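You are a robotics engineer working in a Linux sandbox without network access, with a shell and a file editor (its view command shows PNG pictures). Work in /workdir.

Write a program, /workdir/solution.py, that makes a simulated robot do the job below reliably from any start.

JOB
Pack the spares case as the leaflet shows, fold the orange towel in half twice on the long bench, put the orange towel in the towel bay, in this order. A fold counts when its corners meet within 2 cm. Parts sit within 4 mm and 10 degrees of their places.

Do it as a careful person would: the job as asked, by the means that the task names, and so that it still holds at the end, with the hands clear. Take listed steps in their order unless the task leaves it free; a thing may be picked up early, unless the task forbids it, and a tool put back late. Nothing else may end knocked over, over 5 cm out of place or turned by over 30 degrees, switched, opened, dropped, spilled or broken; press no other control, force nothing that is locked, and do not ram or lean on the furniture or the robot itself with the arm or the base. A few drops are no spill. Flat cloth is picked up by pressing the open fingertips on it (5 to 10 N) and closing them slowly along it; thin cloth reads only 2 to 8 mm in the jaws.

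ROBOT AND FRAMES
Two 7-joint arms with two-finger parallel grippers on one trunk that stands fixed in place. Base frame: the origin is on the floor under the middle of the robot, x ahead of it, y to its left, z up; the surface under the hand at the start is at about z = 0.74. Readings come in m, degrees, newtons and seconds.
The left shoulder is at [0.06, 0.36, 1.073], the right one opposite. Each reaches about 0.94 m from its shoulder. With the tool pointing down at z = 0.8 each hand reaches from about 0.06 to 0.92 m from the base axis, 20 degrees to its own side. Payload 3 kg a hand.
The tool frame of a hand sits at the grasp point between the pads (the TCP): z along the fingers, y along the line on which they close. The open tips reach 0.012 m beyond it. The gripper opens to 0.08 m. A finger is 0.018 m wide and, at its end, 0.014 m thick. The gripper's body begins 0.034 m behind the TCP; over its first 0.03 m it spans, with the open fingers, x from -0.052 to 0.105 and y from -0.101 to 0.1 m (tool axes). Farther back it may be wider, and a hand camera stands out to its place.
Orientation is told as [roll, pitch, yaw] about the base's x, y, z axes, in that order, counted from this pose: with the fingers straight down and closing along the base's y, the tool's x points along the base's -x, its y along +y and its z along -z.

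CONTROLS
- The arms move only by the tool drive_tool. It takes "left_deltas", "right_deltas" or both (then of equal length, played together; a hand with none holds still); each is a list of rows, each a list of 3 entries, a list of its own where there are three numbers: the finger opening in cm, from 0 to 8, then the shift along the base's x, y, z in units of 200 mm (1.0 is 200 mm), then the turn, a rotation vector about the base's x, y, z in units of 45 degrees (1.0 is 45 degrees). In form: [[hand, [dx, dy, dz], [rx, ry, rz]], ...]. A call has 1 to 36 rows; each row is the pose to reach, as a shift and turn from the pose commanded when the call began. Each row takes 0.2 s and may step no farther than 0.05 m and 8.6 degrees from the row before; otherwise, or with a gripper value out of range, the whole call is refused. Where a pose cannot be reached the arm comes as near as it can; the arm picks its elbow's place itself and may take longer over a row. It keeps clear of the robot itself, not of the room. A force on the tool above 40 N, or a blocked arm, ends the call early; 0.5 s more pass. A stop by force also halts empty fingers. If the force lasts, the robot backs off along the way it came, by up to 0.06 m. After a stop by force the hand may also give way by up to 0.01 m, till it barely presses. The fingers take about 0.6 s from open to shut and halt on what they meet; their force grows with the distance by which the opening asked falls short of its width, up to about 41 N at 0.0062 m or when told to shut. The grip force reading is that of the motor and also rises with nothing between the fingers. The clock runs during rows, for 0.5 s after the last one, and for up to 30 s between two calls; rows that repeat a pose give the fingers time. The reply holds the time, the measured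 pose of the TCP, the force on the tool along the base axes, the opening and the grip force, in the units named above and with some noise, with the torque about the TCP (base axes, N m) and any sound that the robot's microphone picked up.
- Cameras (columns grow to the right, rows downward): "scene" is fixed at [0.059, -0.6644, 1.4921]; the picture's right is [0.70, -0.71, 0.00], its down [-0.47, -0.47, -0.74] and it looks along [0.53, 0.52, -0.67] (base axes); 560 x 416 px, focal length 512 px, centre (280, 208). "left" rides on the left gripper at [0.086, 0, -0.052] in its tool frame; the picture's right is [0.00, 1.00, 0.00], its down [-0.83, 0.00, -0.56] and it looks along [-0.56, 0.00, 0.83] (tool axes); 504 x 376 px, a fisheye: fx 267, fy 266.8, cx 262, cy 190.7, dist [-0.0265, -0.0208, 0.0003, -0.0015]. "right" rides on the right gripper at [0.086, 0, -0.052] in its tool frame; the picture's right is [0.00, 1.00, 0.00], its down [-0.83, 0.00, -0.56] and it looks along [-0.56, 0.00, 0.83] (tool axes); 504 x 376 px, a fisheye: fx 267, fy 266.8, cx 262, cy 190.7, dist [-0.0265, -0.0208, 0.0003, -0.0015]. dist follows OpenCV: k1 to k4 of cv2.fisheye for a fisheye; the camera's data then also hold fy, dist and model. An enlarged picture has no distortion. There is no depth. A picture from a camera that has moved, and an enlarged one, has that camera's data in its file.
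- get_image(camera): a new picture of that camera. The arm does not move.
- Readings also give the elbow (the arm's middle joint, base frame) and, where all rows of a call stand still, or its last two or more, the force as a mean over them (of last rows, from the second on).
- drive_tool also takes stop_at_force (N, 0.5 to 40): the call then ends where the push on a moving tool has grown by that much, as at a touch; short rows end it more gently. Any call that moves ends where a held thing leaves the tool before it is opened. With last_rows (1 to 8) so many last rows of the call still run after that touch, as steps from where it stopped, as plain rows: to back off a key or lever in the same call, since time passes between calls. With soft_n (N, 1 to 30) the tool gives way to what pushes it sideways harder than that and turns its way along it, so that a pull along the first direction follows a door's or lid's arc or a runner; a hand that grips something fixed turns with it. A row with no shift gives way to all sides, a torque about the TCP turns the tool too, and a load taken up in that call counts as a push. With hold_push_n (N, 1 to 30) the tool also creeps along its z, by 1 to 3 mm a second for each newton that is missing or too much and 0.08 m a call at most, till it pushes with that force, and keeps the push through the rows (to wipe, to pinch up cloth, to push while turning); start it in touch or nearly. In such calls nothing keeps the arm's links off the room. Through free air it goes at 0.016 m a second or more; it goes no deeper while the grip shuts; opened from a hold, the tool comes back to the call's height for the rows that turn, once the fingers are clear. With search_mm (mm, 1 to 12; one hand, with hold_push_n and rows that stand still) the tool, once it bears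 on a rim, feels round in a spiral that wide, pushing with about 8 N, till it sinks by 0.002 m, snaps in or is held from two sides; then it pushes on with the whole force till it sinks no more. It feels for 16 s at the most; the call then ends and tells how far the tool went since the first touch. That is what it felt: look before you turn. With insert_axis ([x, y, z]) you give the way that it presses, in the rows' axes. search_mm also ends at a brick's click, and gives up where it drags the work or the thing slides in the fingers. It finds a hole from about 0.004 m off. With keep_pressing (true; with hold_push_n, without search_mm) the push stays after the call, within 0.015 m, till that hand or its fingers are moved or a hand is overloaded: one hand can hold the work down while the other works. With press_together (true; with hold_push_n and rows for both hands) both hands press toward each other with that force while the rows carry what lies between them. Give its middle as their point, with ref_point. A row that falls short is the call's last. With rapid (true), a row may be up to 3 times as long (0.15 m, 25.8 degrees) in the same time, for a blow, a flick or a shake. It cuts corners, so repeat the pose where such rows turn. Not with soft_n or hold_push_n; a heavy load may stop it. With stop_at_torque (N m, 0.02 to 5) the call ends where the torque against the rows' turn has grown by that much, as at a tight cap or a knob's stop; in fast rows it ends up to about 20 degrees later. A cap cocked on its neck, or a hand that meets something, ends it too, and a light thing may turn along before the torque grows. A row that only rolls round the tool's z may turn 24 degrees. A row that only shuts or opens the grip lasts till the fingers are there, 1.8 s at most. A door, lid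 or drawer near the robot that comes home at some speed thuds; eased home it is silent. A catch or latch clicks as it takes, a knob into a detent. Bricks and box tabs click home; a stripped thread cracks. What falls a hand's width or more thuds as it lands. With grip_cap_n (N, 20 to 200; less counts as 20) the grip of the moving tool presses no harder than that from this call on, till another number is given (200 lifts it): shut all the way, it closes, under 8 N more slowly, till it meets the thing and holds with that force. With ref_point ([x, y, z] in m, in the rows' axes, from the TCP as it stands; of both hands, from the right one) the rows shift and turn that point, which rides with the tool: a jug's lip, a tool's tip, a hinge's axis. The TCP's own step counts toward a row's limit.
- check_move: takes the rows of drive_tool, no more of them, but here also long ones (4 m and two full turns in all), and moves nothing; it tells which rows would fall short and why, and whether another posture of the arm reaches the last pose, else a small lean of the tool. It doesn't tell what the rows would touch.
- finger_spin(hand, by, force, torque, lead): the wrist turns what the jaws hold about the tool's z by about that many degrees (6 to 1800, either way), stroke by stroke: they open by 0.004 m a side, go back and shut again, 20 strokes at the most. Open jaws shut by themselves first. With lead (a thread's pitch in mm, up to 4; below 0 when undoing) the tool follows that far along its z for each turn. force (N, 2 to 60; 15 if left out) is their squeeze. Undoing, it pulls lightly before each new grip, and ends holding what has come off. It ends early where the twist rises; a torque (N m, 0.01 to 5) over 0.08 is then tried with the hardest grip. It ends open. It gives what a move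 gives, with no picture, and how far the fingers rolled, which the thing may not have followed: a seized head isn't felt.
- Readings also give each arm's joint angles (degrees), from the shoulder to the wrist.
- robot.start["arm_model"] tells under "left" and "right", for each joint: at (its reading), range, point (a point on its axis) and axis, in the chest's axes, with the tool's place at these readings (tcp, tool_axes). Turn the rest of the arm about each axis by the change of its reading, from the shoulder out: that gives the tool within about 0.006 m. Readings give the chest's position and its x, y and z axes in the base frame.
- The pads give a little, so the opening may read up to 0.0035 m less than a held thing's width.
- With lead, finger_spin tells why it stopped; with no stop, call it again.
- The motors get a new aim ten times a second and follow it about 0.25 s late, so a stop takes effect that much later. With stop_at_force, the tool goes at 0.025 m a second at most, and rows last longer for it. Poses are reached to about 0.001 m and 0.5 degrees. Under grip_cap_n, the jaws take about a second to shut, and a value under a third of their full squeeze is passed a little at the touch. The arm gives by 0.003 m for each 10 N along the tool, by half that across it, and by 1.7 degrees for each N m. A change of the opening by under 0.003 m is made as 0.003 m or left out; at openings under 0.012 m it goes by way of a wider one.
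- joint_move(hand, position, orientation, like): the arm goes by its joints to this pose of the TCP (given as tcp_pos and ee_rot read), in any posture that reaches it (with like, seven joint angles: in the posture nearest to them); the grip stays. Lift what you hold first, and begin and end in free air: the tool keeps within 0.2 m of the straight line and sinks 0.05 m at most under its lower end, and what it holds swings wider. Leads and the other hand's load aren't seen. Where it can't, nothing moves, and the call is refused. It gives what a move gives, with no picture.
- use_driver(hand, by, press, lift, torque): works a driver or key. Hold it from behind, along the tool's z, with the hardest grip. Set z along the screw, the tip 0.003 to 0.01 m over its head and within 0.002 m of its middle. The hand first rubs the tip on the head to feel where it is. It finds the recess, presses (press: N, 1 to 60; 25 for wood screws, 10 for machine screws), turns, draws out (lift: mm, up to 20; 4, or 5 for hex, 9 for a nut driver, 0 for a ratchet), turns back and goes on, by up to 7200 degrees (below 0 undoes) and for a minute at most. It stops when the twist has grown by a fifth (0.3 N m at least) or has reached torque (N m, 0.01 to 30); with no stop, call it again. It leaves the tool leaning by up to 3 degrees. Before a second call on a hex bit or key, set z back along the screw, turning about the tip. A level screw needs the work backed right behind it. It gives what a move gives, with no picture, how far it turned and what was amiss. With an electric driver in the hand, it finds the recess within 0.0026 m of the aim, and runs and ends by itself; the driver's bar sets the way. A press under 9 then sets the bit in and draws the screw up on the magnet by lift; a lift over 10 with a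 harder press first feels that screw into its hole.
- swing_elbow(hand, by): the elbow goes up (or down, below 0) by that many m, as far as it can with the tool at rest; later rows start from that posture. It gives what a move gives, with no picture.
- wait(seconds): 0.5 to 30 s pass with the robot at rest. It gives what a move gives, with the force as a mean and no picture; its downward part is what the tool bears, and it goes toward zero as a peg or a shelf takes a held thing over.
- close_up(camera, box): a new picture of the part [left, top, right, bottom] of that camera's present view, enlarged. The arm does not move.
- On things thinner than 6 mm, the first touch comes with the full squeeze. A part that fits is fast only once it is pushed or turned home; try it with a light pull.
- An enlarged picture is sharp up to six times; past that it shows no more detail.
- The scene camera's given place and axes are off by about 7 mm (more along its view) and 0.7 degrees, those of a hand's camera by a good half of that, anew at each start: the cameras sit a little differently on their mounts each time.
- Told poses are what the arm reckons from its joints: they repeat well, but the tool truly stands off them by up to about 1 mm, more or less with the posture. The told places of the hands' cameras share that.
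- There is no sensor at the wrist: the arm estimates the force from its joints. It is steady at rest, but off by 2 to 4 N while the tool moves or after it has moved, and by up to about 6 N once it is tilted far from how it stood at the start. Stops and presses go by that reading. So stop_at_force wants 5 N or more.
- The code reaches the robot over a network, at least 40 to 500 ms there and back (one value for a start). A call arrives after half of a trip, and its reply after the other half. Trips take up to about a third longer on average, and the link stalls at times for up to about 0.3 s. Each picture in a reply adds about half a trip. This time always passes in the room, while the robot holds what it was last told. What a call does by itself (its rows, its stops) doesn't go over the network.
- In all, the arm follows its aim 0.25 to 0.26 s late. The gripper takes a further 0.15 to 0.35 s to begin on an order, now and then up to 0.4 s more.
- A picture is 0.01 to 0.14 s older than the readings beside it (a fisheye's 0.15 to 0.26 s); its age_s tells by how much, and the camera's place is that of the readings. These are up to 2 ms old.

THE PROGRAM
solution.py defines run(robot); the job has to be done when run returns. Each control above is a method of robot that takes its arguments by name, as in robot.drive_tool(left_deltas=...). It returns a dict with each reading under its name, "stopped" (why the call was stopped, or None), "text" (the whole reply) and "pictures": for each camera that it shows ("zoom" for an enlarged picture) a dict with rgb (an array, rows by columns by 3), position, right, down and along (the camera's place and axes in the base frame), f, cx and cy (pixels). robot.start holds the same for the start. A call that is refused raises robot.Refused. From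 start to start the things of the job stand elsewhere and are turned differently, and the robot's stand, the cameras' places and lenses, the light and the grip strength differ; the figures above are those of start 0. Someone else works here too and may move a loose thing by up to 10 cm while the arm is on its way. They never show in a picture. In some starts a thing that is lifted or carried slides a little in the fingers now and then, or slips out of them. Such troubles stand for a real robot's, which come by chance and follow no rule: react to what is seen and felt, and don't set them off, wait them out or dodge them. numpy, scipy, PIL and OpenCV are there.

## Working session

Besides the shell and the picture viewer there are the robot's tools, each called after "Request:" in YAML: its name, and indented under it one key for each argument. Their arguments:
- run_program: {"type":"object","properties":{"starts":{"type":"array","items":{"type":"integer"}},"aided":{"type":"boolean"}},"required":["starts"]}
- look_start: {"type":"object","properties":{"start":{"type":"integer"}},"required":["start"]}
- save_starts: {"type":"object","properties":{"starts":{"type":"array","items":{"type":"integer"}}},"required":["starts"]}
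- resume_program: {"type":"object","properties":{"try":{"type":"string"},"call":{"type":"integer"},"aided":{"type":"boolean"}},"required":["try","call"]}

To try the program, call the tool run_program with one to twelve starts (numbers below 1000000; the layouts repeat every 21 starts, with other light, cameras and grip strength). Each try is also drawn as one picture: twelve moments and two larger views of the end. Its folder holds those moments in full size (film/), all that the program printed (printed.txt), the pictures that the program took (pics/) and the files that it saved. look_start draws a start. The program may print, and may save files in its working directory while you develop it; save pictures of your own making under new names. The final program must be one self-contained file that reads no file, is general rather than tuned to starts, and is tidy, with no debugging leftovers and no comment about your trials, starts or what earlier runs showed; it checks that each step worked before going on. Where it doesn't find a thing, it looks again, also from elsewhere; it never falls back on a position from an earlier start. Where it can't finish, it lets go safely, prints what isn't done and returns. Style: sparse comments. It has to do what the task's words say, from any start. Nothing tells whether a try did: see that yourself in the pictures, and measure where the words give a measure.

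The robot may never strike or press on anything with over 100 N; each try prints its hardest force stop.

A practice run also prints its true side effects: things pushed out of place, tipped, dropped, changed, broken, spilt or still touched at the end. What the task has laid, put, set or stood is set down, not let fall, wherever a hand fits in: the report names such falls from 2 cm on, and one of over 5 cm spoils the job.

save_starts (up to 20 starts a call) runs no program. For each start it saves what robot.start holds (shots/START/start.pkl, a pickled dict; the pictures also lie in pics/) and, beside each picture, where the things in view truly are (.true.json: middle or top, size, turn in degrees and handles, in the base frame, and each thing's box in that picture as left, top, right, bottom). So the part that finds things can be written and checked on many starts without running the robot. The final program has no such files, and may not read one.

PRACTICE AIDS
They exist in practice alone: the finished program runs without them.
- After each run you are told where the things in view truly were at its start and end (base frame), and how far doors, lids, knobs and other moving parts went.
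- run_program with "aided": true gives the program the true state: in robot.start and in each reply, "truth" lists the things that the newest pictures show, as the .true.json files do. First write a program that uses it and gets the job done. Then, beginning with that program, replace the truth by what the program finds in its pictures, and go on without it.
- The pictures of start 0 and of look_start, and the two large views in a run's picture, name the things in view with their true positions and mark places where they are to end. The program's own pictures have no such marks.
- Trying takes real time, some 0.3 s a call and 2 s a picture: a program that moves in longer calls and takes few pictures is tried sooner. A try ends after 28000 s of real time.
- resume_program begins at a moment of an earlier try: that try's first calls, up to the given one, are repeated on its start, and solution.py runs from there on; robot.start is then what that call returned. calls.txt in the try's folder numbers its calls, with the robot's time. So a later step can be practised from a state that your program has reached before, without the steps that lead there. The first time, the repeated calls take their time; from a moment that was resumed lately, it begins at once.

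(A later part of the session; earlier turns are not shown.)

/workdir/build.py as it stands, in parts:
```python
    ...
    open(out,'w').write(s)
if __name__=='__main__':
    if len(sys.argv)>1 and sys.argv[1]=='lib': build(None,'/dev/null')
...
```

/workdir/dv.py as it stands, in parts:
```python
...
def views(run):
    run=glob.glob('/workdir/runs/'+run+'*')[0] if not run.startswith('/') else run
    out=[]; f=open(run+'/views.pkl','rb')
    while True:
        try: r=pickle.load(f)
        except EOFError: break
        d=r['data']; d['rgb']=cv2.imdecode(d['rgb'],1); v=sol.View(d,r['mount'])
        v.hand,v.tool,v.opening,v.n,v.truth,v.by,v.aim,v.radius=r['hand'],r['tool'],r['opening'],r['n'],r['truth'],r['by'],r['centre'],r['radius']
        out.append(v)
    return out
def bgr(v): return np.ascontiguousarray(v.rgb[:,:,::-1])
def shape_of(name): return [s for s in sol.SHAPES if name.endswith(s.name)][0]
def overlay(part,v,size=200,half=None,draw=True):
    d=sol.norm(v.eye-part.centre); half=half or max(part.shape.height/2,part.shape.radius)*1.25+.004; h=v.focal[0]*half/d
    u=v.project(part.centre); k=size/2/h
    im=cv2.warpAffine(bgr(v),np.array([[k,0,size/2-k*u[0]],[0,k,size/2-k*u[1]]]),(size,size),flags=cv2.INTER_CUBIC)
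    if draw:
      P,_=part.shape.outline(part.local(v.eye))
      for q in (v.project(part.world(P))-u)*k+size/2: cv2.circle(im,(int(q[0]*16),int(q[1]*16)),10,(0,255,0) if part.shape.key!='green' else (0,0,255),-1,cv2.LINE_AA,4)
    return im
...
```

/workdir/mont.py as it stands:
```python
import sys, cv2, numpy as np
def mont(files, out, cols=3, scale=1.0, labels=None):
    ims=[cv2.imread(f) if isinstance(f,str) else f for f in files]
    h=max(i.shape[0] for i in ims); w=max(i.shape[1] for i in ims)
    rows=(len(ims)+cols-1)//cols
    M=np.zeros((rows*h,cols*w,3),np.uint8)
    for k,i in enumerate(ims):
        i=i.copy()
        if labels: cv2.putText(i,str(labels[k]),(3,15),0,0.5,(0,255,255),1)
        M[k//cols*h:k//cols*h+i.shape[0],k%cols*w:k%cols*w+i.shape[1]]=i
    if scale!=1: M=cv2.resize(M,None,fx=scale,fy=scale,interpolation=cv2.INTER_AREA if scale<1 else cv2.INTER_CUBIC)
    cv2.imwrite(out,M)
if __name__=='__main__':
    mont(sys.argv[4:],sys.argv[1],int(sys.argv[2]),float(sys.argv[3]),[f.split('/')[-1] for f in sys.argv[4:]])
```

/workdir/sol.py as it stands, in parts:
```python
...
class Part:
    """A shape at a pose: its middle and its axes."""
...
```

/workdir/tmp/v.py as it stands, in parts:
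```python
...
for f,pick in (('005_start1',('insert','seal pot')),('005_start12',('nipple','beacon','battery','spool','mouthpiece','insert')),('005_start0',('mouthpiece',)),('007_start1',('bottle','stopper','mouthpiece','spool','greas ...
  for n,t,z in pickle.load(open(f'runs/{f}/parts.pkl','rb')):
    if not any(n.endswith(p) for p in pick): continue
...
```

Request:
run_program:
  starts: [8]
  aided: true

```text
start 8: the program crashed; ended at 1101 s after 522 calls; force stops 0; side effects: none; picture: runs/055_start8/film.png
truly, at the start (base frame, m): yellow spares case middle [0.636, -0.51, 0.755], turned -179.0 degrees; green grease pot middle [0.572, 0.05, 0.761], turned -25.0 degrees; orange seal pot middle [0.46, 0.073, 0.768], turned -42.0 degrees; blue line spool middle [0.701, 0.188, 0.761], turned -76.0 degrees; teal defog bottle middle [0.621, 0.116, 0.782], turned 69.0 degrees; marker beacon middle [0.701, 0.067, 0.779], turned 116.0 degrees; black valve stopper middle [0.417, 0.219, 0.763], turned 156.0 degrees; brass valve insert middle [0.563, 0.131, 0.76], turned 10.0 degrees; pink mouthpiece middle [0.594, 0.208, 0.767], turned 89.0 degrees; purple torch battery middle [0.478, 0.193, 0.78], turned -77.0 degrees; inflator nipple middle [0.414, 0.175, 0.769], turned -26.0 degrees; orange towel middle [0.655, -0.126, 0.758], its own corners [[0.623, -0.179, 0.743], [0.562, -0.099, 0.744], [0.608, -0.082, 0.78], [0.781, -0.211, 0.743]], 38% lying open; long bench top [0.749, -0.69, 0.74], turned -90.0 degrees; towel bay top [0.638, -0.592, 0.745], turned -179.0 degrees; spares board middle [0.566, 0.143, 0.748], turned -93.0 degrees
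truly, at the end (base frame, m): yellow spares case middle [0.636, -0.51, 0.755], turned -178.0 degrees; green grease pot middle [0.696, -0.466, 0.761], turned -21.0 degrees; orange seal pot middle [0.634, -0.469, 0.765], turned -42.0 degrees; blue line spool middle [0.575, -0.47, 0.758], turned 113.0 degrees; teal defog bottle middle [0.627, -0.412, 0.779], turned 54.0 degrees; marker beacon middle [0.571, -0.414, 0.776], turned 122.0 degrees; black valve stopper middle [0.656, -0.364, 0.76], turned 146.0 degrees; brass valve insert middle [0.607, -0.364, 0.757], turned 23.0 degrees; pink mouthpiece middle [0.592, 0.213, 0.767], turned 99.0 degrees; purple torch battery middle [0.479, 0.194, 0.78], turned -77.0 degrees; inflator nipple middle [0.415, 0.175, 0.769], turned -26.0 degrees; orange towel middle [0.655, -0.126, 0.758], its own corners [[0.623, -0.179, 0.743], [0.562, -0.099, 0.744], [0.608, -0.082, 0.78], [0.781, -0.211, 0.743]], 38% lying open; long bench top [0.749, -0.69, 0.74], turned -90.0 degrees; towel bay top [0.638, -0.592, 0.745], turned -178.0 degrees
Traceback (most recent call last):
  File "solution.py", line 2306, in run
    for sh in SHAPES: packer.pack(sh)
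                      ~~~~~~~~~~~^^^^
  File "solution.py", line 2268, in g
    try: r=f(*a,**k)
           ~^^^^^^^^
  File "solution.py", line 1709, in pack
    self.search(shape)
    ~~~~~~~~~~~^^^^^^^
  File "solution.py", line 2268, in g
    try: r=f(*a,**k)
           ~^^^^^^^^
  File "solution.py", line 1553, in search
    raise Trouble(f"the {shape.name} is not in sight")
<run_path>.Trouble: the valve stopper is not in sight
```

```bash
cd /workdir && cut -c1-190 runs/055_start8/log.txt | head -150
```

```text
[26]   find line spool line spool c[0.7015 0.1892 0.7616] tilt 0.4 sc 1.23 con 0.88 m 0.90 odds 0.00 sup 0.88 | err [0.5 1.2 0.6] ttilt 0
[26]   find seal pot seal pot c[0.4602 0.0741 0.7686] tilt 0.8 sc 0.95 con 0.78 m 0.46 odds 0.00 sup 0.88 | err [0.2 1.1 0.6] ttilt 0
[26]   find grease pot grease pot c[0.572  0.0513 0.7616] tilt 19.6 sc 1.05 con 0.79 m 0.82 odds -0.06 sup 0.86 | err [0.  1.3 0.6] ttilt 17
[26]   find mouthpiece mouthpiece c[0.5946 0.2095 0.7671] tilt 0.5 sc 1.17 con 0.74 m 1.10 odds 0.00 sup 0.58 | err [0.6 1.5 0.1] ttilt 0
[26]   find marker beacon marker beacon c[0.7013 0.0678 0.7812] tilt 0.4 sc 0.95 con 0.73 m 0.59 odds 0.00 sup 0.72 | err [0.3 0.8 2.2] ttilt 0
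[26]   find defog bottle defog bottle c[0.6209 0.1167 0.7826] tilt 0.3 sc 1.01 con 0.79 m 0.57 odds 0.00 sup 0.90 | err [-0.1  0.7  0.6] ttilt 0
[26]   find valve insert valve insert c[0.5627 0.1325 0.7604] tilt 0.4 sc 1.02 con 0.86 m 0.41 odds 0.00 sup 0.68 | err [-0.3  1.5  0.4] ttilt 0
[26]   find torch battery torch battery c[0.4785 0.1945 0.7812] tilt 0.1 sc 1.10 con 0.89 m 0.53 odds 0.00 sup 0.90 | err [0.5 1.5 1.2] ttilt 0
[26]   find valve stopper valve stopper c[0.4175 0.2201 0.7634] tilt 0.1 sc 1.00 con 0.71 m 0.71 odds 0.00 sup 0.89 | err [0.5 1.1 0.4] ttilt 0
[26]   find inflator nipple inflator nipple c[0.4145 0.1763 0.7705] tilt 0.0 sc 0.54 con 0.47 m 0.19 odds 0.00 sup 0.53 | err [0.5 1.3 1.5] ttilt 0
[33]   case sup 0.71 shift [-1.  2.] 0.92 [-0.5  0.8]
[33] PLAN t=61 line spool right cost 1.04 hold [ 0.  0. 32.] pitch 24 w 41.0 case [0.702 0.189 0.781] [ 0.575 -0.469  0.785]
[36]   confirm line spool c[0.6999 0.1881 0.7606] tilt 0.2 sc 1.09 con 0.72 m 0.92 odds 0.00 sup 0.98 | err [-1.1  0.1 -0.4] ttilt 0
[38]   lower left 0.0 [1.5, -0.1, 0.5] 
[39]   picked 40.0
[43]   held line spool c[ 0.5743 -0.4697  0.8543] tilt 2.0 sup 0.85 | err [0.3 0.3 0.3] ttilt 1 shift(tool) [ 0.8  0.4 -0.1] swing 1.7 con -1.00
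[44]   case sup 0.64 shift [0.8 0.4] -0.02 [0.3 1.3]
[46]   lower left 0.0 [-2.3, 0.0, -1.0] 
[47]   held line spool c[ 0.5759 -0.4689  0.7889] tilt 0.6 sup 0.93 | err [-0.1  1.1 -1.1] ttilt 1 shift(tool) [-0.5 -0.2  0.8] swing 0.6 con -1.00
[48]   case sup 0.60 shift [-0.1 -0.2] 0.01 [0.2 1. ]
[50]   lower left 0.0 [-1.8, -0.2, -0.2] 
[52]   placed line spool c[ 0.5754 -0.4692  0.758 ] tilt 0.0 sup 0.00 | err [-0.6 -0.2  0. ] ttilt 0
[53]   confirm line spool c[ 0.5763 -0.4683  0.7567] tilt 2.2 sc 0.93 con 0.70 m 0.88 odds -0.12 sup 0.84 | err [ 0.3  0.7 -1.3] ttilt 0
[53] PACKED line spool t=103
[53] PLAN t=103 seal pot right cost 0.00 hold [ 0.  0. 32.] pitch 0 w 31.0 case [0.46  0.074 0.781] [ 0.635 -0.468  0.777]
[55]   confirm seal pot c[0.4595 0.0733 0.7676] tilt 0.3 sc 1.02 con 0.72 m 0.75 odds 0.00 sup 0.97 | err [-0.5  0.3 -0.4] ttilt 0
[57]   lower left 0.0 [0.6, -0.7, -0.5] 
[58]   picked 30.7
[62]   held seal pot c[ 0.6357 -0.4668  0.8452] tilt 0.8 sup 0.88 | err [ 0.7  1.2 -0.8] ttilt 0 shift(tool) [-1.1  0.4  0.3] swing 0.7 con -1.00
[63]   case sup 0.74 shift [-0.6 -0.4] 0.03 [-0.4  0.6]
[65]   lower left 0.0 [0.0, -1.1, 0.3] 
[66]   held seal pot c[ 0.6351 -0.4678  0.7969] tilt 0.5 sup 0.87 | err [ 0.1  1.2 -0.1] ttilt 1 shift(tool) [-0.1  0.  -0.6] swing 0.4 con -1.00
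[67]   case sup 0.70 shift [0.5 0.1] -0.05 [0.  0.8]
[69]   lower left 0.0 [0.3, 0.3, 0.3] 
[71]   placed seal pot c[ 0.6352 -0.4682  0.765 ] tilt 0.0 sup 0.00 | err [0.2 0.8 0. ] ttilt 0
[72]   confirm seal pot c[ 0.6339 -0.4695  0.7661] tilt 3.6 sc 0.62 con 0.61 m 0.31 odds -0.12 sup 0.74 | err [-1.1 -0.5  1.1] ttilt 0
[72] PACKED seal pot t=135
[72] PLAN t=135 grease pot right cost 0.45 hold [ 0.  0. 32.] pitch 0 w 39.0 case [0.572 0.046 0.777] [ 0.697 -0.467  0.785]
[74]   confirm grease pot c[0.5712 0.05   0.7603] tilt 16.6 sc 0.91 con 0.72 m 0.64 odds -0.06 sup 0.98 | err [-0.8 -0.  -0.7] ttilt 17
[76]   lower left 0.0 [0.6, -2.1, -0.5] 
[77]   picked 38.2
[81]   held grease pot c[ 0.6973 -0.4653  0.8459] tilt 0.6 sup 0.86 | err [ 0.3  1.7 -0.1] ttilt 1 shift(tool) [-1.5  0.3  0.2] swing 0.3 con -1.00
[82]   case sup 0.64 shift [-0.2  0.3] 0.03 [-0.1  1.1]
[84]   lower left 0.0 [0.7, -1.8, 0.1] 
[85]   held grease pot c[ 0.6975 -0.4668  0.793 ] tilt 0.1 sup 0.79 | err [-0.5  2.2 -1. ] ttilt 1 shift(tool) [-0.3 -0.1  0.1] swing 0.2 con -1.00
[86]   case sup 0.59 shift [ 0.2 -0.7] -0.02 [0.  0.4]
[88]   lower left 0.0 [0.3, 1.5, 3.3] 
[90]   placed grease pot c[ 0.6972 -0.4673  0.761 ] tilt 0.0 sup 0.00 | err [ 0.2 -1.3  0. ] ttilt 0
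[91]   confirm grease pot c[ 0.6966 -0.4662  0.7613] tilt 2.4 sc 0.66 con 0.59 m 0.47 odds -0.12 sup 0.78 | err [-0.4 -0.2  0.3] ttilt 0
[91] PACKED grease pot t=169
[91] PLAN t=169 mouthpiece right cost 1.08 hold [ 0.  0. 36.] pitch -12 w 23.0 case [0.595 0.209 0.784] [ 0.692 -0.411  0.781]
[93]   confirm mouthpiece c[0.5935 0.2081 0.7674] tilt 0.2 sc 0.87 con 0.47 m 1.00 odds 0.00 sup 0.65 | err [-0.5  0.1  0.4] ttilt 0
[95]   lower left 0.0 [-0.5, -1.6, 0.3] 
[96] TROUBLE in pick : the mouthpiece is not gripped
[98] SEARCH mouthpiece
[105]   find mouthpiece mouthpiece c[0.5957 0.2094 0.7681] tilt 0.2 sc 0.99 con 0.56 m 1.09 odds 0.00 sup 0.48 | err [1.7 1.4 1.1] ttilt 0
[105]   confirm defog bottle c[0.6207 0.1164 0.7824] tilt 0.3 sc 1.03 con 0.78 m 0.64 odds 0.00 sup 0.84 | err [-0.3  0.4  0.4] ttilt 0
[105]   confirm valve insert c[0.5624 0.1322 0.7604] tilt 0.3 sc 1.07 con 0.88 m 0.49 odds 0.00 sup 0.69 | err [-0.6  1.2  0.4] ttilt 0
[105]   confirm torch battery c[0.4782 0.1944 0.7814] tilt 0.1 sc 1.06 con 0.85 m 0.56 odds 0.00 sup 0.89 | err [0.2 1.4 1.4] ttilt 0
[105] PLAN t=203 mouthpiece right cost 1.11 hold [ 0.  0. 44.] pitch 12 w 42.0 case [0.596 0.209 0.793] [ 0.692 -0.411  0.789]
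[108]   confirm mouthpiece c[0.5943 0.2087 0.7691] tilt 0.4 sc 0.89 con 0.43 m 1.18 odds 0.00 sup 0.58 | err [0.3 0.7 2.1] ttilt 0
[110]   lower left 0.0 [-0.2, -0.1, 1.6] 
[111] TROUBLE in pick : the mouthpiece is not gripped
[113] SEARCH mouthpiece
[120]   find mouthpiece mouthpiece c[0.5947 0.2109 0.7667] tilt 0.2 sc 1.10 con 0.67 m 1.10 odds 0.00 sup 0.57 | err [ 0.7  0.9 -0.3] ttilt 0
[120]   confirm defog bottle c[0.6208 0.1158 0.7818] tilt 0.2 sc 1.03 con 0.77 m 0.64 odds 0.00 sup 0.77 | err [-0.2 -0.2 -0.2] ttilt 0
[120]   confirm valve insert c[0.5625 0.1317 0.7599] tilt 0.5 sc 1.06 con 0.87 m 0.49 odds 0.00 sup 0.66 | err [-0.5 -0.3 -0.1] ttilt 0
[120]   confirm torch battery c[0.4781 0.1943 0.7808] tilt 0.1 sc 1.05 con 0.84 m 0.54 odds 0.00 sup 0.87 | err [0.1 1.3 0.8] ttilt 0
[120] PLAN t=244 mouthpiece right cost 1.13 hold [ 0.  0. 44.] pitch -12 w 42.0 case [0.595 0.211 0.791] [ 0.692 -0.411  0.789]
[124]   confirm mouthpiece c[0.5921 0.2106 0.7687] tilt 0.2 sc 0.95 con 0.43 m 1.32 odds 0.00 sup 0.58 | err [-1.9  0.6  1.7] ttilt 0
[126]   lower left 0.0 [0.9, 0.0, 1.3] 
[127] TROUBLE in pick : the mouthpiece is not gripped
[129] SEARCH mouthpiece
[136]   find mouthpiece mouthpiece c[0.5945 0.2122 0.7672] tilt 0.2 sc 1.12 con 0.69 m 1.10 odds 0.00 sup 0.58 | err [0.5 1.2 0.2] ttilt 0
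[136]   confirm defog bottle c[0.6206 0.1163 0.7823] tilt 0.3 sc 1.05 con 0.79 m 0.65 odds 0.00 sup 0.78 | err [-0.4  0.3  0.3] ttilt 0
[136]   confirm valve insert c[0.5622 0.1321 0.7604] tilt 0.3 sc 1.07 con 0.88 m 0.49 odds 0.00 sup 0.70 | err [-0.8  0.1  0.4] ttilt 0
[136]   confirm torch battery c[0.4779 0.1945 0.7814] tilt 0.1 sc 1.07 con 0.85 m 0.56 odds 0.00 sup 0.90 | err [-0.1  1.5  1.4] ttilt 0
[136] PLAN t=285 mouthpiece left cost 0.43 hold [ 0.  0. 28.] pitch 0 w 23.0 bench [0.595 0.212 0.776] [ 0.52  -0.02   0.768]
[138]   confirm mouthpiece c[0.5937 0.2123 0.7682] tilt 0.0 sc 0.90 con 0.50 m 1.00 odds 0.00 sup 0.79 | err [-0.3  1.3  1.2] ttilt 0
[140]   lower left 0.0 [0.1, -0.7, 2.0] 
[141] TROUBLE in pick : the mouthpiece is not gripped
[143] SEARCH mouthpiece
[149]   find mouthpiece mouthpiece c[0.5942 0.2123 0.7678] tilt 0.2 sc 1.09 con 0.66 m 1.09 odds 0.00 sup 0.53 | err [0.2 1.3 0.8] ttilt 0
[149]   confirm defog bottle c[0.6207 0.1165 0.7825] tilt 0.3 sc 1.04 con 0.79 m 0.65 odds 0.00 sup 0.09 | err [-0.3  0.5  0.5] ttilt 0
[149]   confirm valve insert c[0.5624 0.1321 0.7604] tilt 0.3 sc 1.07 con 0.88 m 0.49 odds 0.00 sup 0.70 | err [-0.6  0.1  0.4] ttilt 0
[149]   confirm torch battery c[0.4781 0.1944 0.7816] tilt 0.2 sc 1.07 con 0.85 m 0.56 odds 0.00 sup 0.92 | err [0.1 1.4 1.6] ttilt 0
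[149] PLAN t=313 mouthpiece left cost 0.58 hold [ 0.  0. 34.] pitch 15 w 23.0 bench [0.594 0.212 0.782] [ 0.46  -0.02   0.774]
[151]   confirm mouthpiece c[0.5951 0.2132 0.7663] tilt 0.1 sc 0.78 con 0.38 m 1.00 odds 0.00 sup 0.61 | err [ 1.1  2.2 -0.7] ttilt 0
[153]   lower left 0.0 [0.3, 0.2, 0.2] 
[154] TROUBLE in pick : the mouthpiece is not gripped
[156] SEARCH mouthpiece
[162]   find mouthpiece mouthpiece c[0.5934 0.2124 0.7678] tilt 0.2 sc 1.09 con 0.66 m 1.09 odds 0.00 sup 0.51 | err [0.4 1.4 0.8] ttilt 0
[162]   confirm defog bottle c[0.6209 0.1164 0.7825] tilt 0.2 sc 1.05 con 0.79 m 0.65 odds 0.00 sup 0.85 | err [-0.1  0.4  0.5] ttilt 0
[162]   confirm valve insert c[0.5626 0.1322 0.7606] tilt 0.3 sc 1.08 con 0.89 m 0.48 odds 0.00 sup 0.70 | err [-0.4  0.2  0.6] ttilt 0
[162]   confirm torch battery c[0.4784 0.1947 0.7815] tilt 0.2 sc 1.06 con 0.85 m 0.56 odds 0.00 sup 0.91 | err [-0.6  0.7  1.5] ttilt 0
[162] PLAN t=343 mouthpiece right cost 1.29 hold [ 0.  0. 46.] pitch 35 w 42.0 case [0.593 0.212 0.794] [ 0.692 -0.411  0.791]
[165]   confirm mouthpiece c[0.592  0.2122 0.7673] tilt 0.1 sc 0.88 con 0.43 m 1.12 odds 0.00 sup 0.63 | err [-1.   1.2  0.3] ttilt 0
[167]   lower left 0.0 [2.3, 1.3, 0.0] 
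[168] TROUBLE in pick : the mouthpiece is not gripped
[170] SEARCH mouthpiece
[177]   find mouthpiece mouthpiece c[0.5933 0.2137 0.7678] tilt 0.1 sc 1.06 con 0.62 m 1.10 odds 0.00 sup 0.52 | err [1.3 1.7 0.8] ttilt 0
[177]   confirm defog bottle c[0.6208 0.1163 0.7823] tilt 0.3 sc 1.04 con 0.78 m 0.66 odds 0.00 sup 0.86 | err [-0.2  0.3  0.3] ttilt 0
[177]   confirm valve insert c[0.5625 0.1321 0.7603] tilt 0.3 sc 1.08 con 0.88 m 0.49 odds 0.00 sup 0.70 | err [-0.5  0.1  0.3] ttilt 0
[177]   confirm torch battery c[0.4782 0.1944 0.7811] tilt 0.1 sc 1.07 con 0.85 m 0.56 odds 0.00 sup 0.91 | err [-0.8  0.4  1.1] ttilt 0
[177] PLAN t=385 mouthpiece right cost 1.34 hold [ 0.  0. 36.] pitch 35 w 23.0 case [0.593 0.214 0.784] [ 0.692 -0.411  0.781]
[180]   confirm mouthpiece c[0.5925 0.2124 0.7675] tilt 0.0 sc 0.79 con 0.40 m 0.98 odds 0.00 sup 0.63 | err [0.5 0.4 0.5] ttilt 0
[182]   lower left 0.0 [2.2, -2.3, -0.3] 
[183] TROUBLE in pick : the mouthpiece is not gripped
[185] SEARCH mouthpiece
[192]   find mouthpiece mouthpiece c[0.5928 0.2136 0.7674] tilt 0.4 sc 1.13 con 0.69 m 1.12 odds 0.00 sup 0.56 | err [-0.2  0.6  0.4] ttilt 0
[192]   confirm defog bottle c[0.6208 0.1161 0.7821] tilt 0.2 sc 1.04 con 0.78 m 0.65 odds 0.00 sup 0.79 | err [-0.2  0.1  0.1] ttilt 0
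[192]   confirm valve insert c[0.5625 0.1322 0.7605] tilt 0.3 sc 1.08 con 0.89 m 0.48 odds 0.00 sup 0.68 | err [-0.5  0.2  0.5] ttilt 0
[192]   confirm torch battery c[0.4783 0.1945 0.7813] tilt 0.1 sc 1.06 con 0.84 m 0.56 odds 0.00 sup 0.90 | err [-0.7  0.5  1.3] ttilt 0
[192] PLAN t=425 mouthpiece right cost 1.61 hold [ 0.  0. 44.] pitch -12 w 42.0 case [0.593 0.213 0.792] [ 0.692 -0.411  0.789]
[196]   confirm mouthpiece c[0.5904 0.2126 0.7689] tilt 0.3 sc 0.97 con 0.45 m 1.32 odds 0.00 sup 0.62 | err [-2.6 -0.4  1.9] ttilt 0
[198]   lower left 0.0 [1.0, -0.6, 0.9] 
[199] TROUBLE in pick : the mouthpiece is not gripped
[201] FAILED mouthpiece t=449
[201] PLAN t=449 marker beacon right cost 0.10 hold [ 0.  0. 34.] pitch -12 w 22.0 case [0.701 0.068 0.784] [ 0.572 -0.414  0.779]
[203]   confirm marker beacon c[0.7003 0.0676 0.7809] tilt 0.1 sc 0.88 con 0.64 m 0.61 odds 0.00 sup 0.82 | err [-0.7  0.6  1.9] ttilt 0
[205]   lower left 0.0 [1.2, -1.8, 1.3] 
[206]   picked 21.5
[210]   held marker beacon c[ 0.5706 -0.4144  0.8588] tilt 5.4 sup 0.93 | err [-2.4 -0.4  1.8] ttilt 0 shift(tool) [ 2.1  0.4 -0.5] swing 5.5 con -1.00
[211]   case sup 0.78 shift [-1.1  0.9] 0.06 [-1.   1.4]
[213]   lower left 0.0 [1.6, 0.2, 0.9] 
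[214]   held marker beacon c[ 0.571  -0.4123  0.8081] tilt 0.2 sup 0.91 | err [-3.  -0.3  2.1] ttilt 6 shift(tool) [ 0.1 -0.  -0.2] swing 0.1 con -1.00
[215]   case sup 0.72 shift [0.3 0.1] -0.00 [-0.7  1.5]
[218]   lower left 3.2 [1.3, 0.8, 0.0] stopped in row 2 (right hand): the force on the tool changed by as much as was asked; the commanded pose now lies on the row's line, as far along as th
[220]   lower left 0.0 [0.9, -0.7, -1.8] 
[221]   held marker beacon c[ 0.5722 -0.4119  0.7924] tilt 0.8 sup 0.82 | err [-0.8  0.1  1.4] ttilt 6 shift(tool) [-1.7 -0.2  1.3] swing 0.8 con -1.00
[222]   case sup 0.71 shift [0.1 0.1] 0.02 [-0.6  1.5]
[225]   lower left 1.8 [1.3, -0.9, -0.2] stopped in row 5 (right hand): the force on the tool changed by as much as was asked; the commanded pose now lies on the row's line, as far along as 
[227]   placed marker beacon c[ 0.5713 -0.4128  0.776 ] tilt 0.0 sup 0.00 | err [0.3 1.2 0. ] ttilt 0
[228]   confirm marker beacon c[ 0.5712 -0.4126  0.779 ] tilt 6.5 sc 0.55 con 0.54 m 0.31 odds -0.12 sup 0.74 | err [0.2 1.4 3. ] ttilt 0
[228] PACKED marker beacon t=490
[228] PLAN t=490 defog bottle right cost 0.00 hold [ 0.  0. 40.] pitch 0 w 27.0 case [0.621 0.116 0.788] [ 0.627 -0.412  0.785]
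[230]   confirm defog bottle c[0.6197 0.1146 0.7839] tilt 0.3 sc 0.90 con 0.62 m 0.70 odds 0.00 sup 0.77 | err [-1.3 -1.4  1.9] ttilt 0
[232]   lower left 0.0 [-0.9, -0.1, -0.5] 
[233]   picked 27.0
[237]   held defog bottle c[ 0.6277 -0.4093  0.8591] tilt 1.5 sup 0.79 | err [-0.3  0.7 -0.9] ttilt 0 shift(tool) [-2.2  0.2  2.2] swing 1.4 con -1.00
[238]   case sup 0.71 shift [-1.1 -0.5] 0.08 [-1.5  1.1]
[240]   lower left 0.0 [-0.1, 0.0, 0.0] 
[241]   held defog bottle c[ 0.6252 -0.4128  0.8127] tilt 1.0 sup 0.78 | err [-0.8 -0.8  0.7] ttilt 1 shift(tool) [ 1.1 -0.2 -0.9] swing 0.8 con -1.00
[242]   case sup 0.65 shift [0.4 0.3] 0.03 [-1.   1.4]
[245]   lower left 0.0 [1.9, 0.1, 2.9] 
[247]   placed defog bottle c[ 0.6267 -0.4118  0.7795] tilt 0.0 sup 0.00 | err [0.7 0.2 0.5] ttilt 0
[248]   confirm defog bottle c[ 0.6252 -0.4125  0.7829] tilt 6.4 sc 0.67 con 0.56 m 0.58 odds -0.12 sup 0.66 | err [-0.8 -0.5  3.9] ttilt 0
[248] PLAN t=524 defog bottle right cost 0.01 hold [ 0.  0. 40.] pitch 0 w 27.0 case [ 0.625 -0.413  0.788] [ 0.627 -0.412  0.785]
[250]   confirm defog bottle c[ 0.6259 -0.4118  0.7818] tilt 7.6 sc 0.72 con 0.57 m 0.67 odds -0.12 sup 0.69 | err [-0.1  0.2  2.8] ttilt 0
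[252]   lower left 0.0 [1.6, -0.4, 1.1] 
```

```bash
cd /workdir && cut -c1-170 runs/055_start8/log.txt | sed -n '151,400p' | grep -v "  confirm \(torch\|inflator\)" | head -130; grep -E "^(96|111|127|141|154|168|183|199) " runs/055_start8/drive.txt | cut -c1-140; tail -3 runs/055_start8/log.txt
```

```text
[253]   picked 27.0
[257]   held defog bottle c[ 0.6262 -0.4123  0.8574] tilt 6.1 sup 0.76 | err [-0.8 -0.3 -0.6] ttilt 8 shift(tool) [0.9 0.3 2.8] swing 5.6 con -1.00
[258]   case sup 0.71 shift [-0.3  0.1] 0.06 [-1.3  1.5]
[260]   lower left 0.0 [0.6, 0.8, 0.5] 
[261]   held defog bottle c[ 0.6266 -0.4112  0.8112] tilt 0.8 sup 0.71 | err [-0.4  0.8 -0.8] ttilt 2 shift(tool) [-0.4  0.   0.1] swing 0.7 con -1.00
[262]   case sup 0.68 shift [ 0.1 -0.1] 0.02 [-1.2  1.4]
[264]   lower left 0.0 [0.8, -0.9, 0.4] 
[266]   placed defog bottle c[ 0.6264 -0.4117  0.7795] tilt 0.0 sup 0.00 | err [0.4 1.3 0.5] ttilt 0
[267]   confirm defog bottle c[ 0.6263 -0.4119  0.7815] tilt 7.2 sc 0.61 con 0.47 m 0.66 odds -0.12 sup 0.50 | err [0.3 1.1 2.5] ttilt 0
[267] PLAN t=552 defog bottle right cost 0.00 hold [ 0.  0. 40.] pitch 0 w 27.0 case [ 0.626 -0.412  0.787] [ 0.626 -0.412  0.785]
[269]   confirm defog bottle c[ 0.6249 -0.413   0.7829] tilt 7.4 sc 0.69 con 0.54 m 0.67 odds -0.12 sup 0.57 | err [-1.1 -0.   3.9] ttilt 0
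[271]   lower left 0.0 [0.7, -1.0, -0.4] 
[272]   picked 27.0
[276]   held defog bottle c[ 0.6259 -0.4123  0.8587] tilt 6.8 sup 0.68 | err [-1.1 -1.3  2.7] ttilt 7 shift(tool) [1.2 0.1 1.3] swing 6.8 con -1.00
[277]   case sup 0.69 shift [ 0.2 -0.1] 0.02 [-1.   1.3]
[279]   lower left 0.0 [-0.7, -1.8, 1.5] 
[280]   held defog bottle c[ 0.6265 -0.412   0.8102] tilt 3.3 sup 0.61 | err [-2.5 -1.   1.2] ttilt 1 shift(tool) [0.5 0.2 0.9] swing 3.4 con -1.00
[281]   case sup 0.62 shift [0.1 0.4] 0.01 [-0.9  1.7]
[283]   lower left 0.0 [-1.0, -1.4, 4.8] 
[285]   placed defog bottle c[ 0.6267 -0.4114  0.7795] tilt 0.0 sup 0.00 | err [-0.3  0.6  0.5] ttilt 0
[286]   confirm defog bottle c[ 0.6255 -0.4116  0.7827] tilt 6.1 sc 0.72 con 0.58 m 0.66 odds -0.12 sup 0.64 | err [-1.5  0.4  3.7] ttilt 0
[286] PACKED defog bottle t=581
[286] PLAN t=581 valve insert right cost 0.18 hold [ 0.  0. 24.] pitch 0 w 21.4 case [0.563 0.132 0.773] [ 0.606 -0.364  0.775]
[289]   confirm valve insert c[0.5625 0.1315 0.7612] tilt 0.6 sc 1.04 con 0.74 m 0.77 odds 0.00 sup 0.99 | err [-0.5 -0.5  1.2] ttilt 0
[291]   lower left 0.0 [0.5, -0.5, 0.1] 
[292]   picked 21.5
[296]   held valve insert c[ 0.6067 -0.3638  0.8376] tilt 1.8 sup 0.98 | err [-0.3  0.2  0.6] ttilt 1 shift(tool) [-0.3 -0.   0.3] swing 1.7 con -1.00
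[297]   case sup 0.46 shift [-0.3 -0.3] -0.04 [-1.2  1.5]
[299]   lower left 0.0 [1.0, -0.6, -0.3] 
[300]   held valve insert c[ 0.6063 -0.3665  0.7892] tilt 0.9 sup 0.94 | err [ 0.3 -1.5  1.2] ttilt 2 shift(tool) [ 1.4  0.1 -0.5] swing 1.1 con -1.00
[301]   case sup 0.25 shift [ 0.1 -0.2] -0.01 [-1.1  1.3]
[301] TROUBLE in place : the case has moved
[306]   lower left 0.0 [0.8, -0.7, 1.2] 
[314]   case sup 0.70 shift [ 0.  -0.4] -0.13 [-1.4  1.1]
[314] SEARCH valve insert
[321]   find mouthpiece mouthpiece c[0.5924 0.2139 0.7675] tilt 0.6 sc 1.12 con 0.69 m 1.11 odds 0.00 sup 0.65 | err [0.4 0.9 0.5] ttilt 0
[321]   find valve insert valve insert c[0.5629 0.1325 0.7605] tilt 0.3 sc 1.08 con 0.88 m 0.50 odds 0.00 sup 0.74 | err [-0.1  0.5  0.5] ttilt 0
[321] PLAN t=655 valve insert right cost 0.18 hold [ 0.  0. 24.] pitch 0 w 21.4 case [0.563 0.133 0.773] [ 0.606 -0.365  0.775]
[324]   confirm valve insert c[0.5622 0.1312 0.7614] tilt 0.6 sc 1.03 con 0.74 m 0.78 odds 0.00 sup 1.00 | err [-0.8 -0.8  1.4] ttilt 0
[326]   lower left 0.0 [-0.3, 0.3, -0.1] 
[327]   picked 21.5
[331]   held valve insert c[ 0.6065 -0.364   0.8384] tilt 1.5 sup 0.99 | err [-0.5 -0.   0.4] ttilt 1 shift(tool) [-0.7  0.1  0.4] swing 1.6 con -1.00
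[332]   case sup 0.47 shift [-0.1  0.5] -0.01 [-1.5  1.5]
[334]   lower left 0.0 [0.7, -0.8, 0.3] 
[335]   held valve insert c[ 0.6059 -0.3645  0.788 ] tilt 1.5 sup 0.99 | err [-0.1 -0.5  0. ] ttilt 2 shift(tool) [0.  0.2 0.4] swing 1.5 con -1.00
[336]   case sup 0.40 shift [-0.  -0.2] -0.02 [-1.6  1.3]
[338]   lower left 0.0 [0.8, -1.5, -0.2] 
[340]   placed valve insert c[ 0.6063 -0.3643  0.757 ] tilt 0.0 sup 0.00 | err [-0.7 -0.3  0. ] ttilt 0
[341]   confirm valve insert c[ 0.6064 -0.3604  0.7557] tilt 13.2 sc 0.78 con 0.65 m 0.62 odds -0.12 sup 0.86 | err [-0.6  3.6 -1.3] ttilt 0
[341] PLAN t=692 valve insert right cost 0.68 hold [ 0.  0. 30.] pitch 12 w 21.4 case [ 0.606 -0.365  0.773] [ 0.606 -0.364  0.775]
[343]   confirm valve insert c[ 0.6061 -0.3595  0.7555] tilt 15.9 sc 0.77 con 0.64 m 0.61 odds -0.12 sup 0.84 | err [-0.9  4.5 -1.5] ttilt 0
[345]   lower left 0.0 [1.2, -0.8, 1.8] 
[346]   picked 21.5
[350]   held valve insert c[ 0.6063 -0.3666  0.838 ] tilt 4.4 sup 0.61 | err [-0.7  2.4 -2. ] ttilt 15 shift(tool) [ 1.7  0.2 -0.2] swing 5.1 con -1.00
[351]   case sup 0.48 shift [0.1 0.4] -0.01 [-1.5  1.7]
[353]   lower left 0.0 [-1.0, -1.3, 0.5] 
[354]   held valve insert c[ 0.6068 -0.3652  0.7912] tilt 1.2 sup 0.61 | err [-0.2  0.8 -0.8] ttilt 11 shift(tool) [ 1.6 -0.  -1. ] swing 1.1 con -1.00
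[355]   case sup 0.26 shift [0.1 0.2] 0.02 [-1.3  1.9]
[355] TROUBLE in place : the case has moved
[359]   lower left 0.0 [1.5, -1.4, -0.5] 
[367]   case sup 0.63 shift [ 0.  -0.7] 0.03 [-1.4  0.9]
[367] SEARCH valve insert
[373]   find valve insert valve insert c[ 0.6062 -0.3641  0.7598] tilt 178.7 sc 0.67 con 0.76 m 0.07 odds -0.12 sup 0.70 | err [-0.8 -0.1  2.8] ttilt 0
[373] PLAN none valve insert c[ 0.6062 -0.3641  0.7598] tilt 178.7 sc 0.67 con 0.76 m 0.07 odds -0.12 sup 0.70 | err [-0.8 -0.1  2.8] ttilt 0
[373] SEARCH valve insert
[379]   find valve insert valve insert c[ 0.606  -0.3643  0.7599] tilt 178.3 sc 0.68 con 0.77 m 0.08 odds -0.12 sup 0.72 | err [-1.  -0.3  2.9] ttilt 0
[379] PLAN none valve insert c[ 0.606  -0.3643  0.7599] tilt 178.3 sc 0.68 con 0.77 m 0.08 odds -0.12 sup 0.72 | err [-1.  -0.3  2.9] ttilt 0
[379] SEARCH valve insert
[385]   find valve insert valve insert c[ 0.6062 -0.3641  0.7598] tilt 178.1 sc 0.69 con 0.78 m 0.09 odds -0.12 sup 0.73 | err [-0.8 -0.1  2.8] ttilt 0
[385] PLAN none valve insert c[ 0.6062 -0.3641  0.7598] tilt 178.1 sc 0.69 con 0.78 m 0.09 odds -0.12 sup 0.73 | err [-0.8 -0.1  2.8] ttilt 0
[385] SEARCH valve insert
[391]   find valve insert valve insert c[ 0.6061 -0.3644  0.7598] tilt 178.2 sc 0.69 con 0.78 m 0.08 odds -0.12 sup 0.73 | err [-0.9 -0.4  2.8] ttilt 0
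[391] PLAN none valve insert c[ 0.6061 -0.3644  0.7598] tilt 178.2 sc 0.69 con 0.78 m 0.08 odds -0.12 sup 0.73 | err [-0.9 -0.4  2.8] ttilt 0
[391] SEARCH valve insert
[397]   find valve insert valve insert c[ 0.6063 -0.3642  0.7601] tilt 178.1 sc 0.68 con 0.77 m 0.08 odds -0.12 sup 0.73 | err [-0.7 -0.2  3.1] ttilt 0
[397] PLAN none valve insert c[ 0.6063 -0.3642  0.7601] tilt 178.1 sc 0.68 con 0.77 m 0.08 odds -0.12 sup 0.73 | err [-0.7 -0.2  3.1] ttilt 0
[397] FAILED valve insert t=820
[397] PLAN t=820 valve stopper right cost 0.01 hold [ 0.  0. 30.] pitch 0 w 28.6 case [0.417 0.22  0.778] [ 0.656 -0.364  0.775]
[399]   confirm valve stopper c[0.4173 0.2196 0.7633] tilt 0.1 sc 0.66 con 0.56 m 0.25 odds 0.00 sup 0.87 | err [-0.7  0.6  0.3] ttilt 0
[401]   lower left 0.0 [0.5, -1.1, 1.2] 
[402]   picked 28.3
[406]   held valve stopper c[ 0.6567 -0.3615  0.8398] tilt 0.2 sup 0.73 | err [-0.3  2.5 -1.2] ttilt 0 shift(tool) [-2.6 -0.3  1.1] swing 0.3 con -1.00
[407]   case sup 0.37 shift [-0.1  0.4] -0.02 [-1.6  1.4]
[409]   lower left 0.0 [0.3, -0.5, 0.0] 
[410]   held valve stopper c[ 0.6558 -0.3637  0.7921] tilt 0.9 sup 0.78 | err [-0.2  2.3  0.1] ttilt 0 shift(tool) [ 0.9  0.2 -0.6] swing 0.8 con -1.00
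[411]   case sup 0.34 shift [0.4 0.7] -0.02 [-1.2  2.1]
[413]   lower left 0.0 [0.2, -0.6, -1.2] 
[415]   placed valve stopper c[ 0.6567 -0.3624  0.76  ] tilt 0.0 sup 0.00 | err [-0.3  1.6  0. ] ttilt 0
[416]   confirm valve stopper c[ 0.6556 -0.3639  0.7613] tilt 10.6 sc 0.66 con 0.39 m 0.97 odds -0.12 sup 0.72 | err [-1.4  0.1  1.3] ttilt 0
[416] PLAN t=857 valve stopper right cost 0.13 hold [ 0.  0. 30.] pitch 0 w 28.6 case [ 0.656 -0.367  0.776] [ 0.657 -0.362  0.775]
[418]   confirm valve stopper c[ 0.655  -0.3636  0.7614] tilt 16.8 sc 0.72 con 0.45 m 0.98 odds -0.12 sup 0.72 | err [-2.   0.4  1.4] ttilt 0
[420]   lower left 0.0 [2.0, -2.1, 0.6] 
[421]   picked 29.0
[425]   held valve stopper c[ 0.6577 -0.3627  0.8397] tilt 2.3 sup 0.60 | err [-0.3  1.3  0.7] ttilt 17 shift(tool) [-0.1 -0.4  0.9] swing 1.9 con -1.00
[426]   case sup 0.33 shift [-0.8 -0.5] 0.01 [-2.   1.6]
[428]   lower left 0.0 [-0.5, -1.1, 0.1] 
[429]   held valve stopper c[ 0.6556 -0.3621  0.7921] tilt 0.4 sup 0.63 | err [-1.4  0.9  0.1] ttilt 16 shift(tool) [-0.2  0.5 -0.2] swing 0.5 con -1.00
[430]   case sup 0.31 shift [0.2 0.1] -0.01 [-1.8  1.7]
[433]   lower left 9.7 [-0.6, -1.3, -1.0] stopped in row 2 (right hand): the force on the tool changed by as much as was asked; the commanded pose now lies on the row's l
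[435]   lower left 0.0 [-0.3, -1.1, 0.3] 
[436]   held valve stopper c[ 0.6566 -0.3628  0.7762] tilt 1.9 sup 0.54 | err [-1.4  1.2 -0.8] ttilt 16 shift(tool) [-0.9 -0.1  1.1] swing 1.9 con -1.00
[437]   case sup 0.26 shift [ 0.1 -0.3] 0.01 [-1.7  1.5]
[437] TROUBLE in place : the case has moved
[442]   lower left 0.0 [4.3, 0.2, 0.3] 
[450]   case sup 0.57 shift [ 0.2 -0.8] 0.07 [-1.6  0.9]
[450] SEARCH valve stopper
[456]   find valve insert valve insert c[ 0.6058 -0.3641  0.7598] tilt 179.0 sc 0.67 con 0.76 m 0.08 odds -0.12 sup 0.71 | err [-1.2 -0.1  2.8] ttilt 0
[456]   find valve stopper None
[462]   confirm valve insert c[ 0.6054 -0.364   0.76  ] tilt 175.4 sc 0.65 con 0.75 m 0.05 odds -0.12 sup 0.73 | err [-1.6 -0.   3. ] ttilt 0
[462]   find valve stopper None
[468]   confirm valve insert c[ 0.6062 -0.3647  0.7588] tilt 177.3 sc 0.53 con 0.63 m 0.03 odds -0.12 sup 0.57 | err [-0.8 -0.7  1.8] ttilt 0
[468]   find valve stopper None
[474]   find valve stopper None
[480]   find valve stopper None
[486]   find valve stopper None
[492]   find valve stopper None
[499]   confirm mouthpiece c[0.5925 0.2143 0.7679] tilt 0.2 sc 1.06 con 0.63 m 1.08 odds 0.00 sup 0.52 | err [0.5 1.3 0.9] ttilt 0
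[499]   find valve stopper None
[508]   find valve stopper None
[515]   confirm mouthpiece c[0.5925 0.2145 0.7673] tilt 0.1 sc 1.15 con 0.67 m 1.22 odds 0.00 sup 0.59 | err [0.5 1.5 0.3] ttilt 0
[515]   find valve stopper None
[522]   find valve stopper None
[522] TROUBLE in search : the valve stopper is not in sight
[522] TROUBLE in pack : the valve stopper is not in sight
[522] END line spool [-0.4 -1.1  0. ] 0 
[522] END seal pot [ 0.6 -0.   0. ] 0 
[522] END grease pot [ 0.5 -0.9  0. ] 0 
[522] END mouthpiece [  76.7 -627.1    2.5] 0 -83
[522] END marker beacon [-0.4 -1.2  0. ] 0 
[522] END defog bottle [-0.4 -1.3 -0.5] 0 
96 181.9 [('r', 2, [0.5934, 0.2081, 0.7851], [0.1, -11.7, 89.4], [-0.4, -1.1, 1.5], 0.0147, 27.8, [34.8, 61.3, 15.5, 69.9, -7.4, 42.0, -42.8
111 222.0 [('r', 2, [0.5942, 0.2088, 0.7938], [-0.2, 12.6, 179.4], [-0.9, -0.2, 1.0], 0.0295, 26.3, [39.9, 60.2, 12.1, 69.1, -27.6, 45.5, -1
127 263.7 [('r', 2, [0.5923, 0.2109, 0.7944], [0.1, -11.6, 0.2], [1.4, -0.9, 2.5], 0.0295, 26.3, [39.7, 60.6, 12.7, 68.2, -27.0, 46.5, 62.9]
141 299.1 [('l', 2, [0.5934, 0.212, 0.7774], [0.1, -0.1, -89.7], [0.2, 0.7, 4.1], 0.0147, 28.3, [17.7, 31.0, -2.0, 125.0, 2.5, 23.9, -76.0])
154 324.3 [('l', 2, [0.5956, 0.2135, 0.7813], [-0.1, 15.2, 94.6], [0.6, 0.8, 3.2], 0.015, 27.6, [15.8, 30.5, -0.6, 125.2, 38.6, 23.7, 74.4])
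168 362.1 [('r', 2, [0.5923, 0.2115, 0.795], [-0.1, 35.1, -171.4], [2.4, 0.6, 2.6], 0.0297, 26.2, [44.1, 55.7, 4.8, 80.7, -61.6, 27.7, -90.6
183 403.3 [('r', 2, [0.5931, 0.2128, 0.7844], [0.3, 35.1, -81.3], [1.5, -3.1, 0.6], 0.015, 28.1, [33.5, 59.3, 14.7, 77.4, 35.8, 29.9, 91.3])
199 445.2 [('r', 2, [0.5904, 0.2128, 0.7933], [-0.2, -11.9, 8.6], [1.0, -0.3, -0.4], 0.0295, 27.0, [41.7, 59.6, 9.5, 70.0, -22.8, 43.5, 53.0
[522] END inflator nipple [ 129.  -547.3    2.5] 0 
[522] END torch battery [ 200.3 -564.1    2.8] 0 
[522] real 2224.699750185013
```

```bash
cd /workdir && cat > tmp/v1.py <<'E'
import sys; sys.path.insert(0,'/workdir')
from dv import *
from sol import *
def parts(run):
    f=open(glob.glob('/workdir/runs/'+run+'*')[0]+'/parts.pkl','rb'); out=[]
    while True:
        try: k,n,c,a,ns=pickle.load(f)
        except EOFError: return out
        out.append((k,Part(shape_of(n),c,a),ns))
if __name__=='__main__':
    run=sys.argv[1]; V={v.n:v for v in views(run)}; want=[int(a) for a in sys.argv[2:]]
    P={ns[0]:p for k,p,ns in parts(run) if len(ns)==1}
    ims=[]
    for n in want:
        im=overlay(P[n],V[n],380) if n in P else cv2.resize(bgr(V[n]),(380,380),interpolation=cv2.INTER_AREA)
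        cv2.putText(im,str(n),(3,14),0,.5,(255,255,255),1); ims.append(im)
    while len(ims)%4: ims.append(0*ims[0])
    cv2.imwrite('/workdir/tmp/o.png',np.vstack([np.hstack(ims[i:i+4]) for i in range(0,len(ims),4)]))
E
python3 tmp/v1.py 055 203 210 230 237 93 138 108 406 301 355 248 341
python3 - <<'E'
import sys; sys.path.insert(0,'/workdir')
import json,glob
for s in range(21):
    for t in json.load(open(f'/workdir/shots/{s}/pics/000_scene.true.json')):
        if 'mouth' in t['name'] and t['tilt']>3: print(s,t['centre'],t['tilt'],t['foot_top_z'])
E
```

```text
Traceback (most recent call last):
  File "<stdin>", line 5, in <module>
TypeError: string indices must be integers, not 'str'
```

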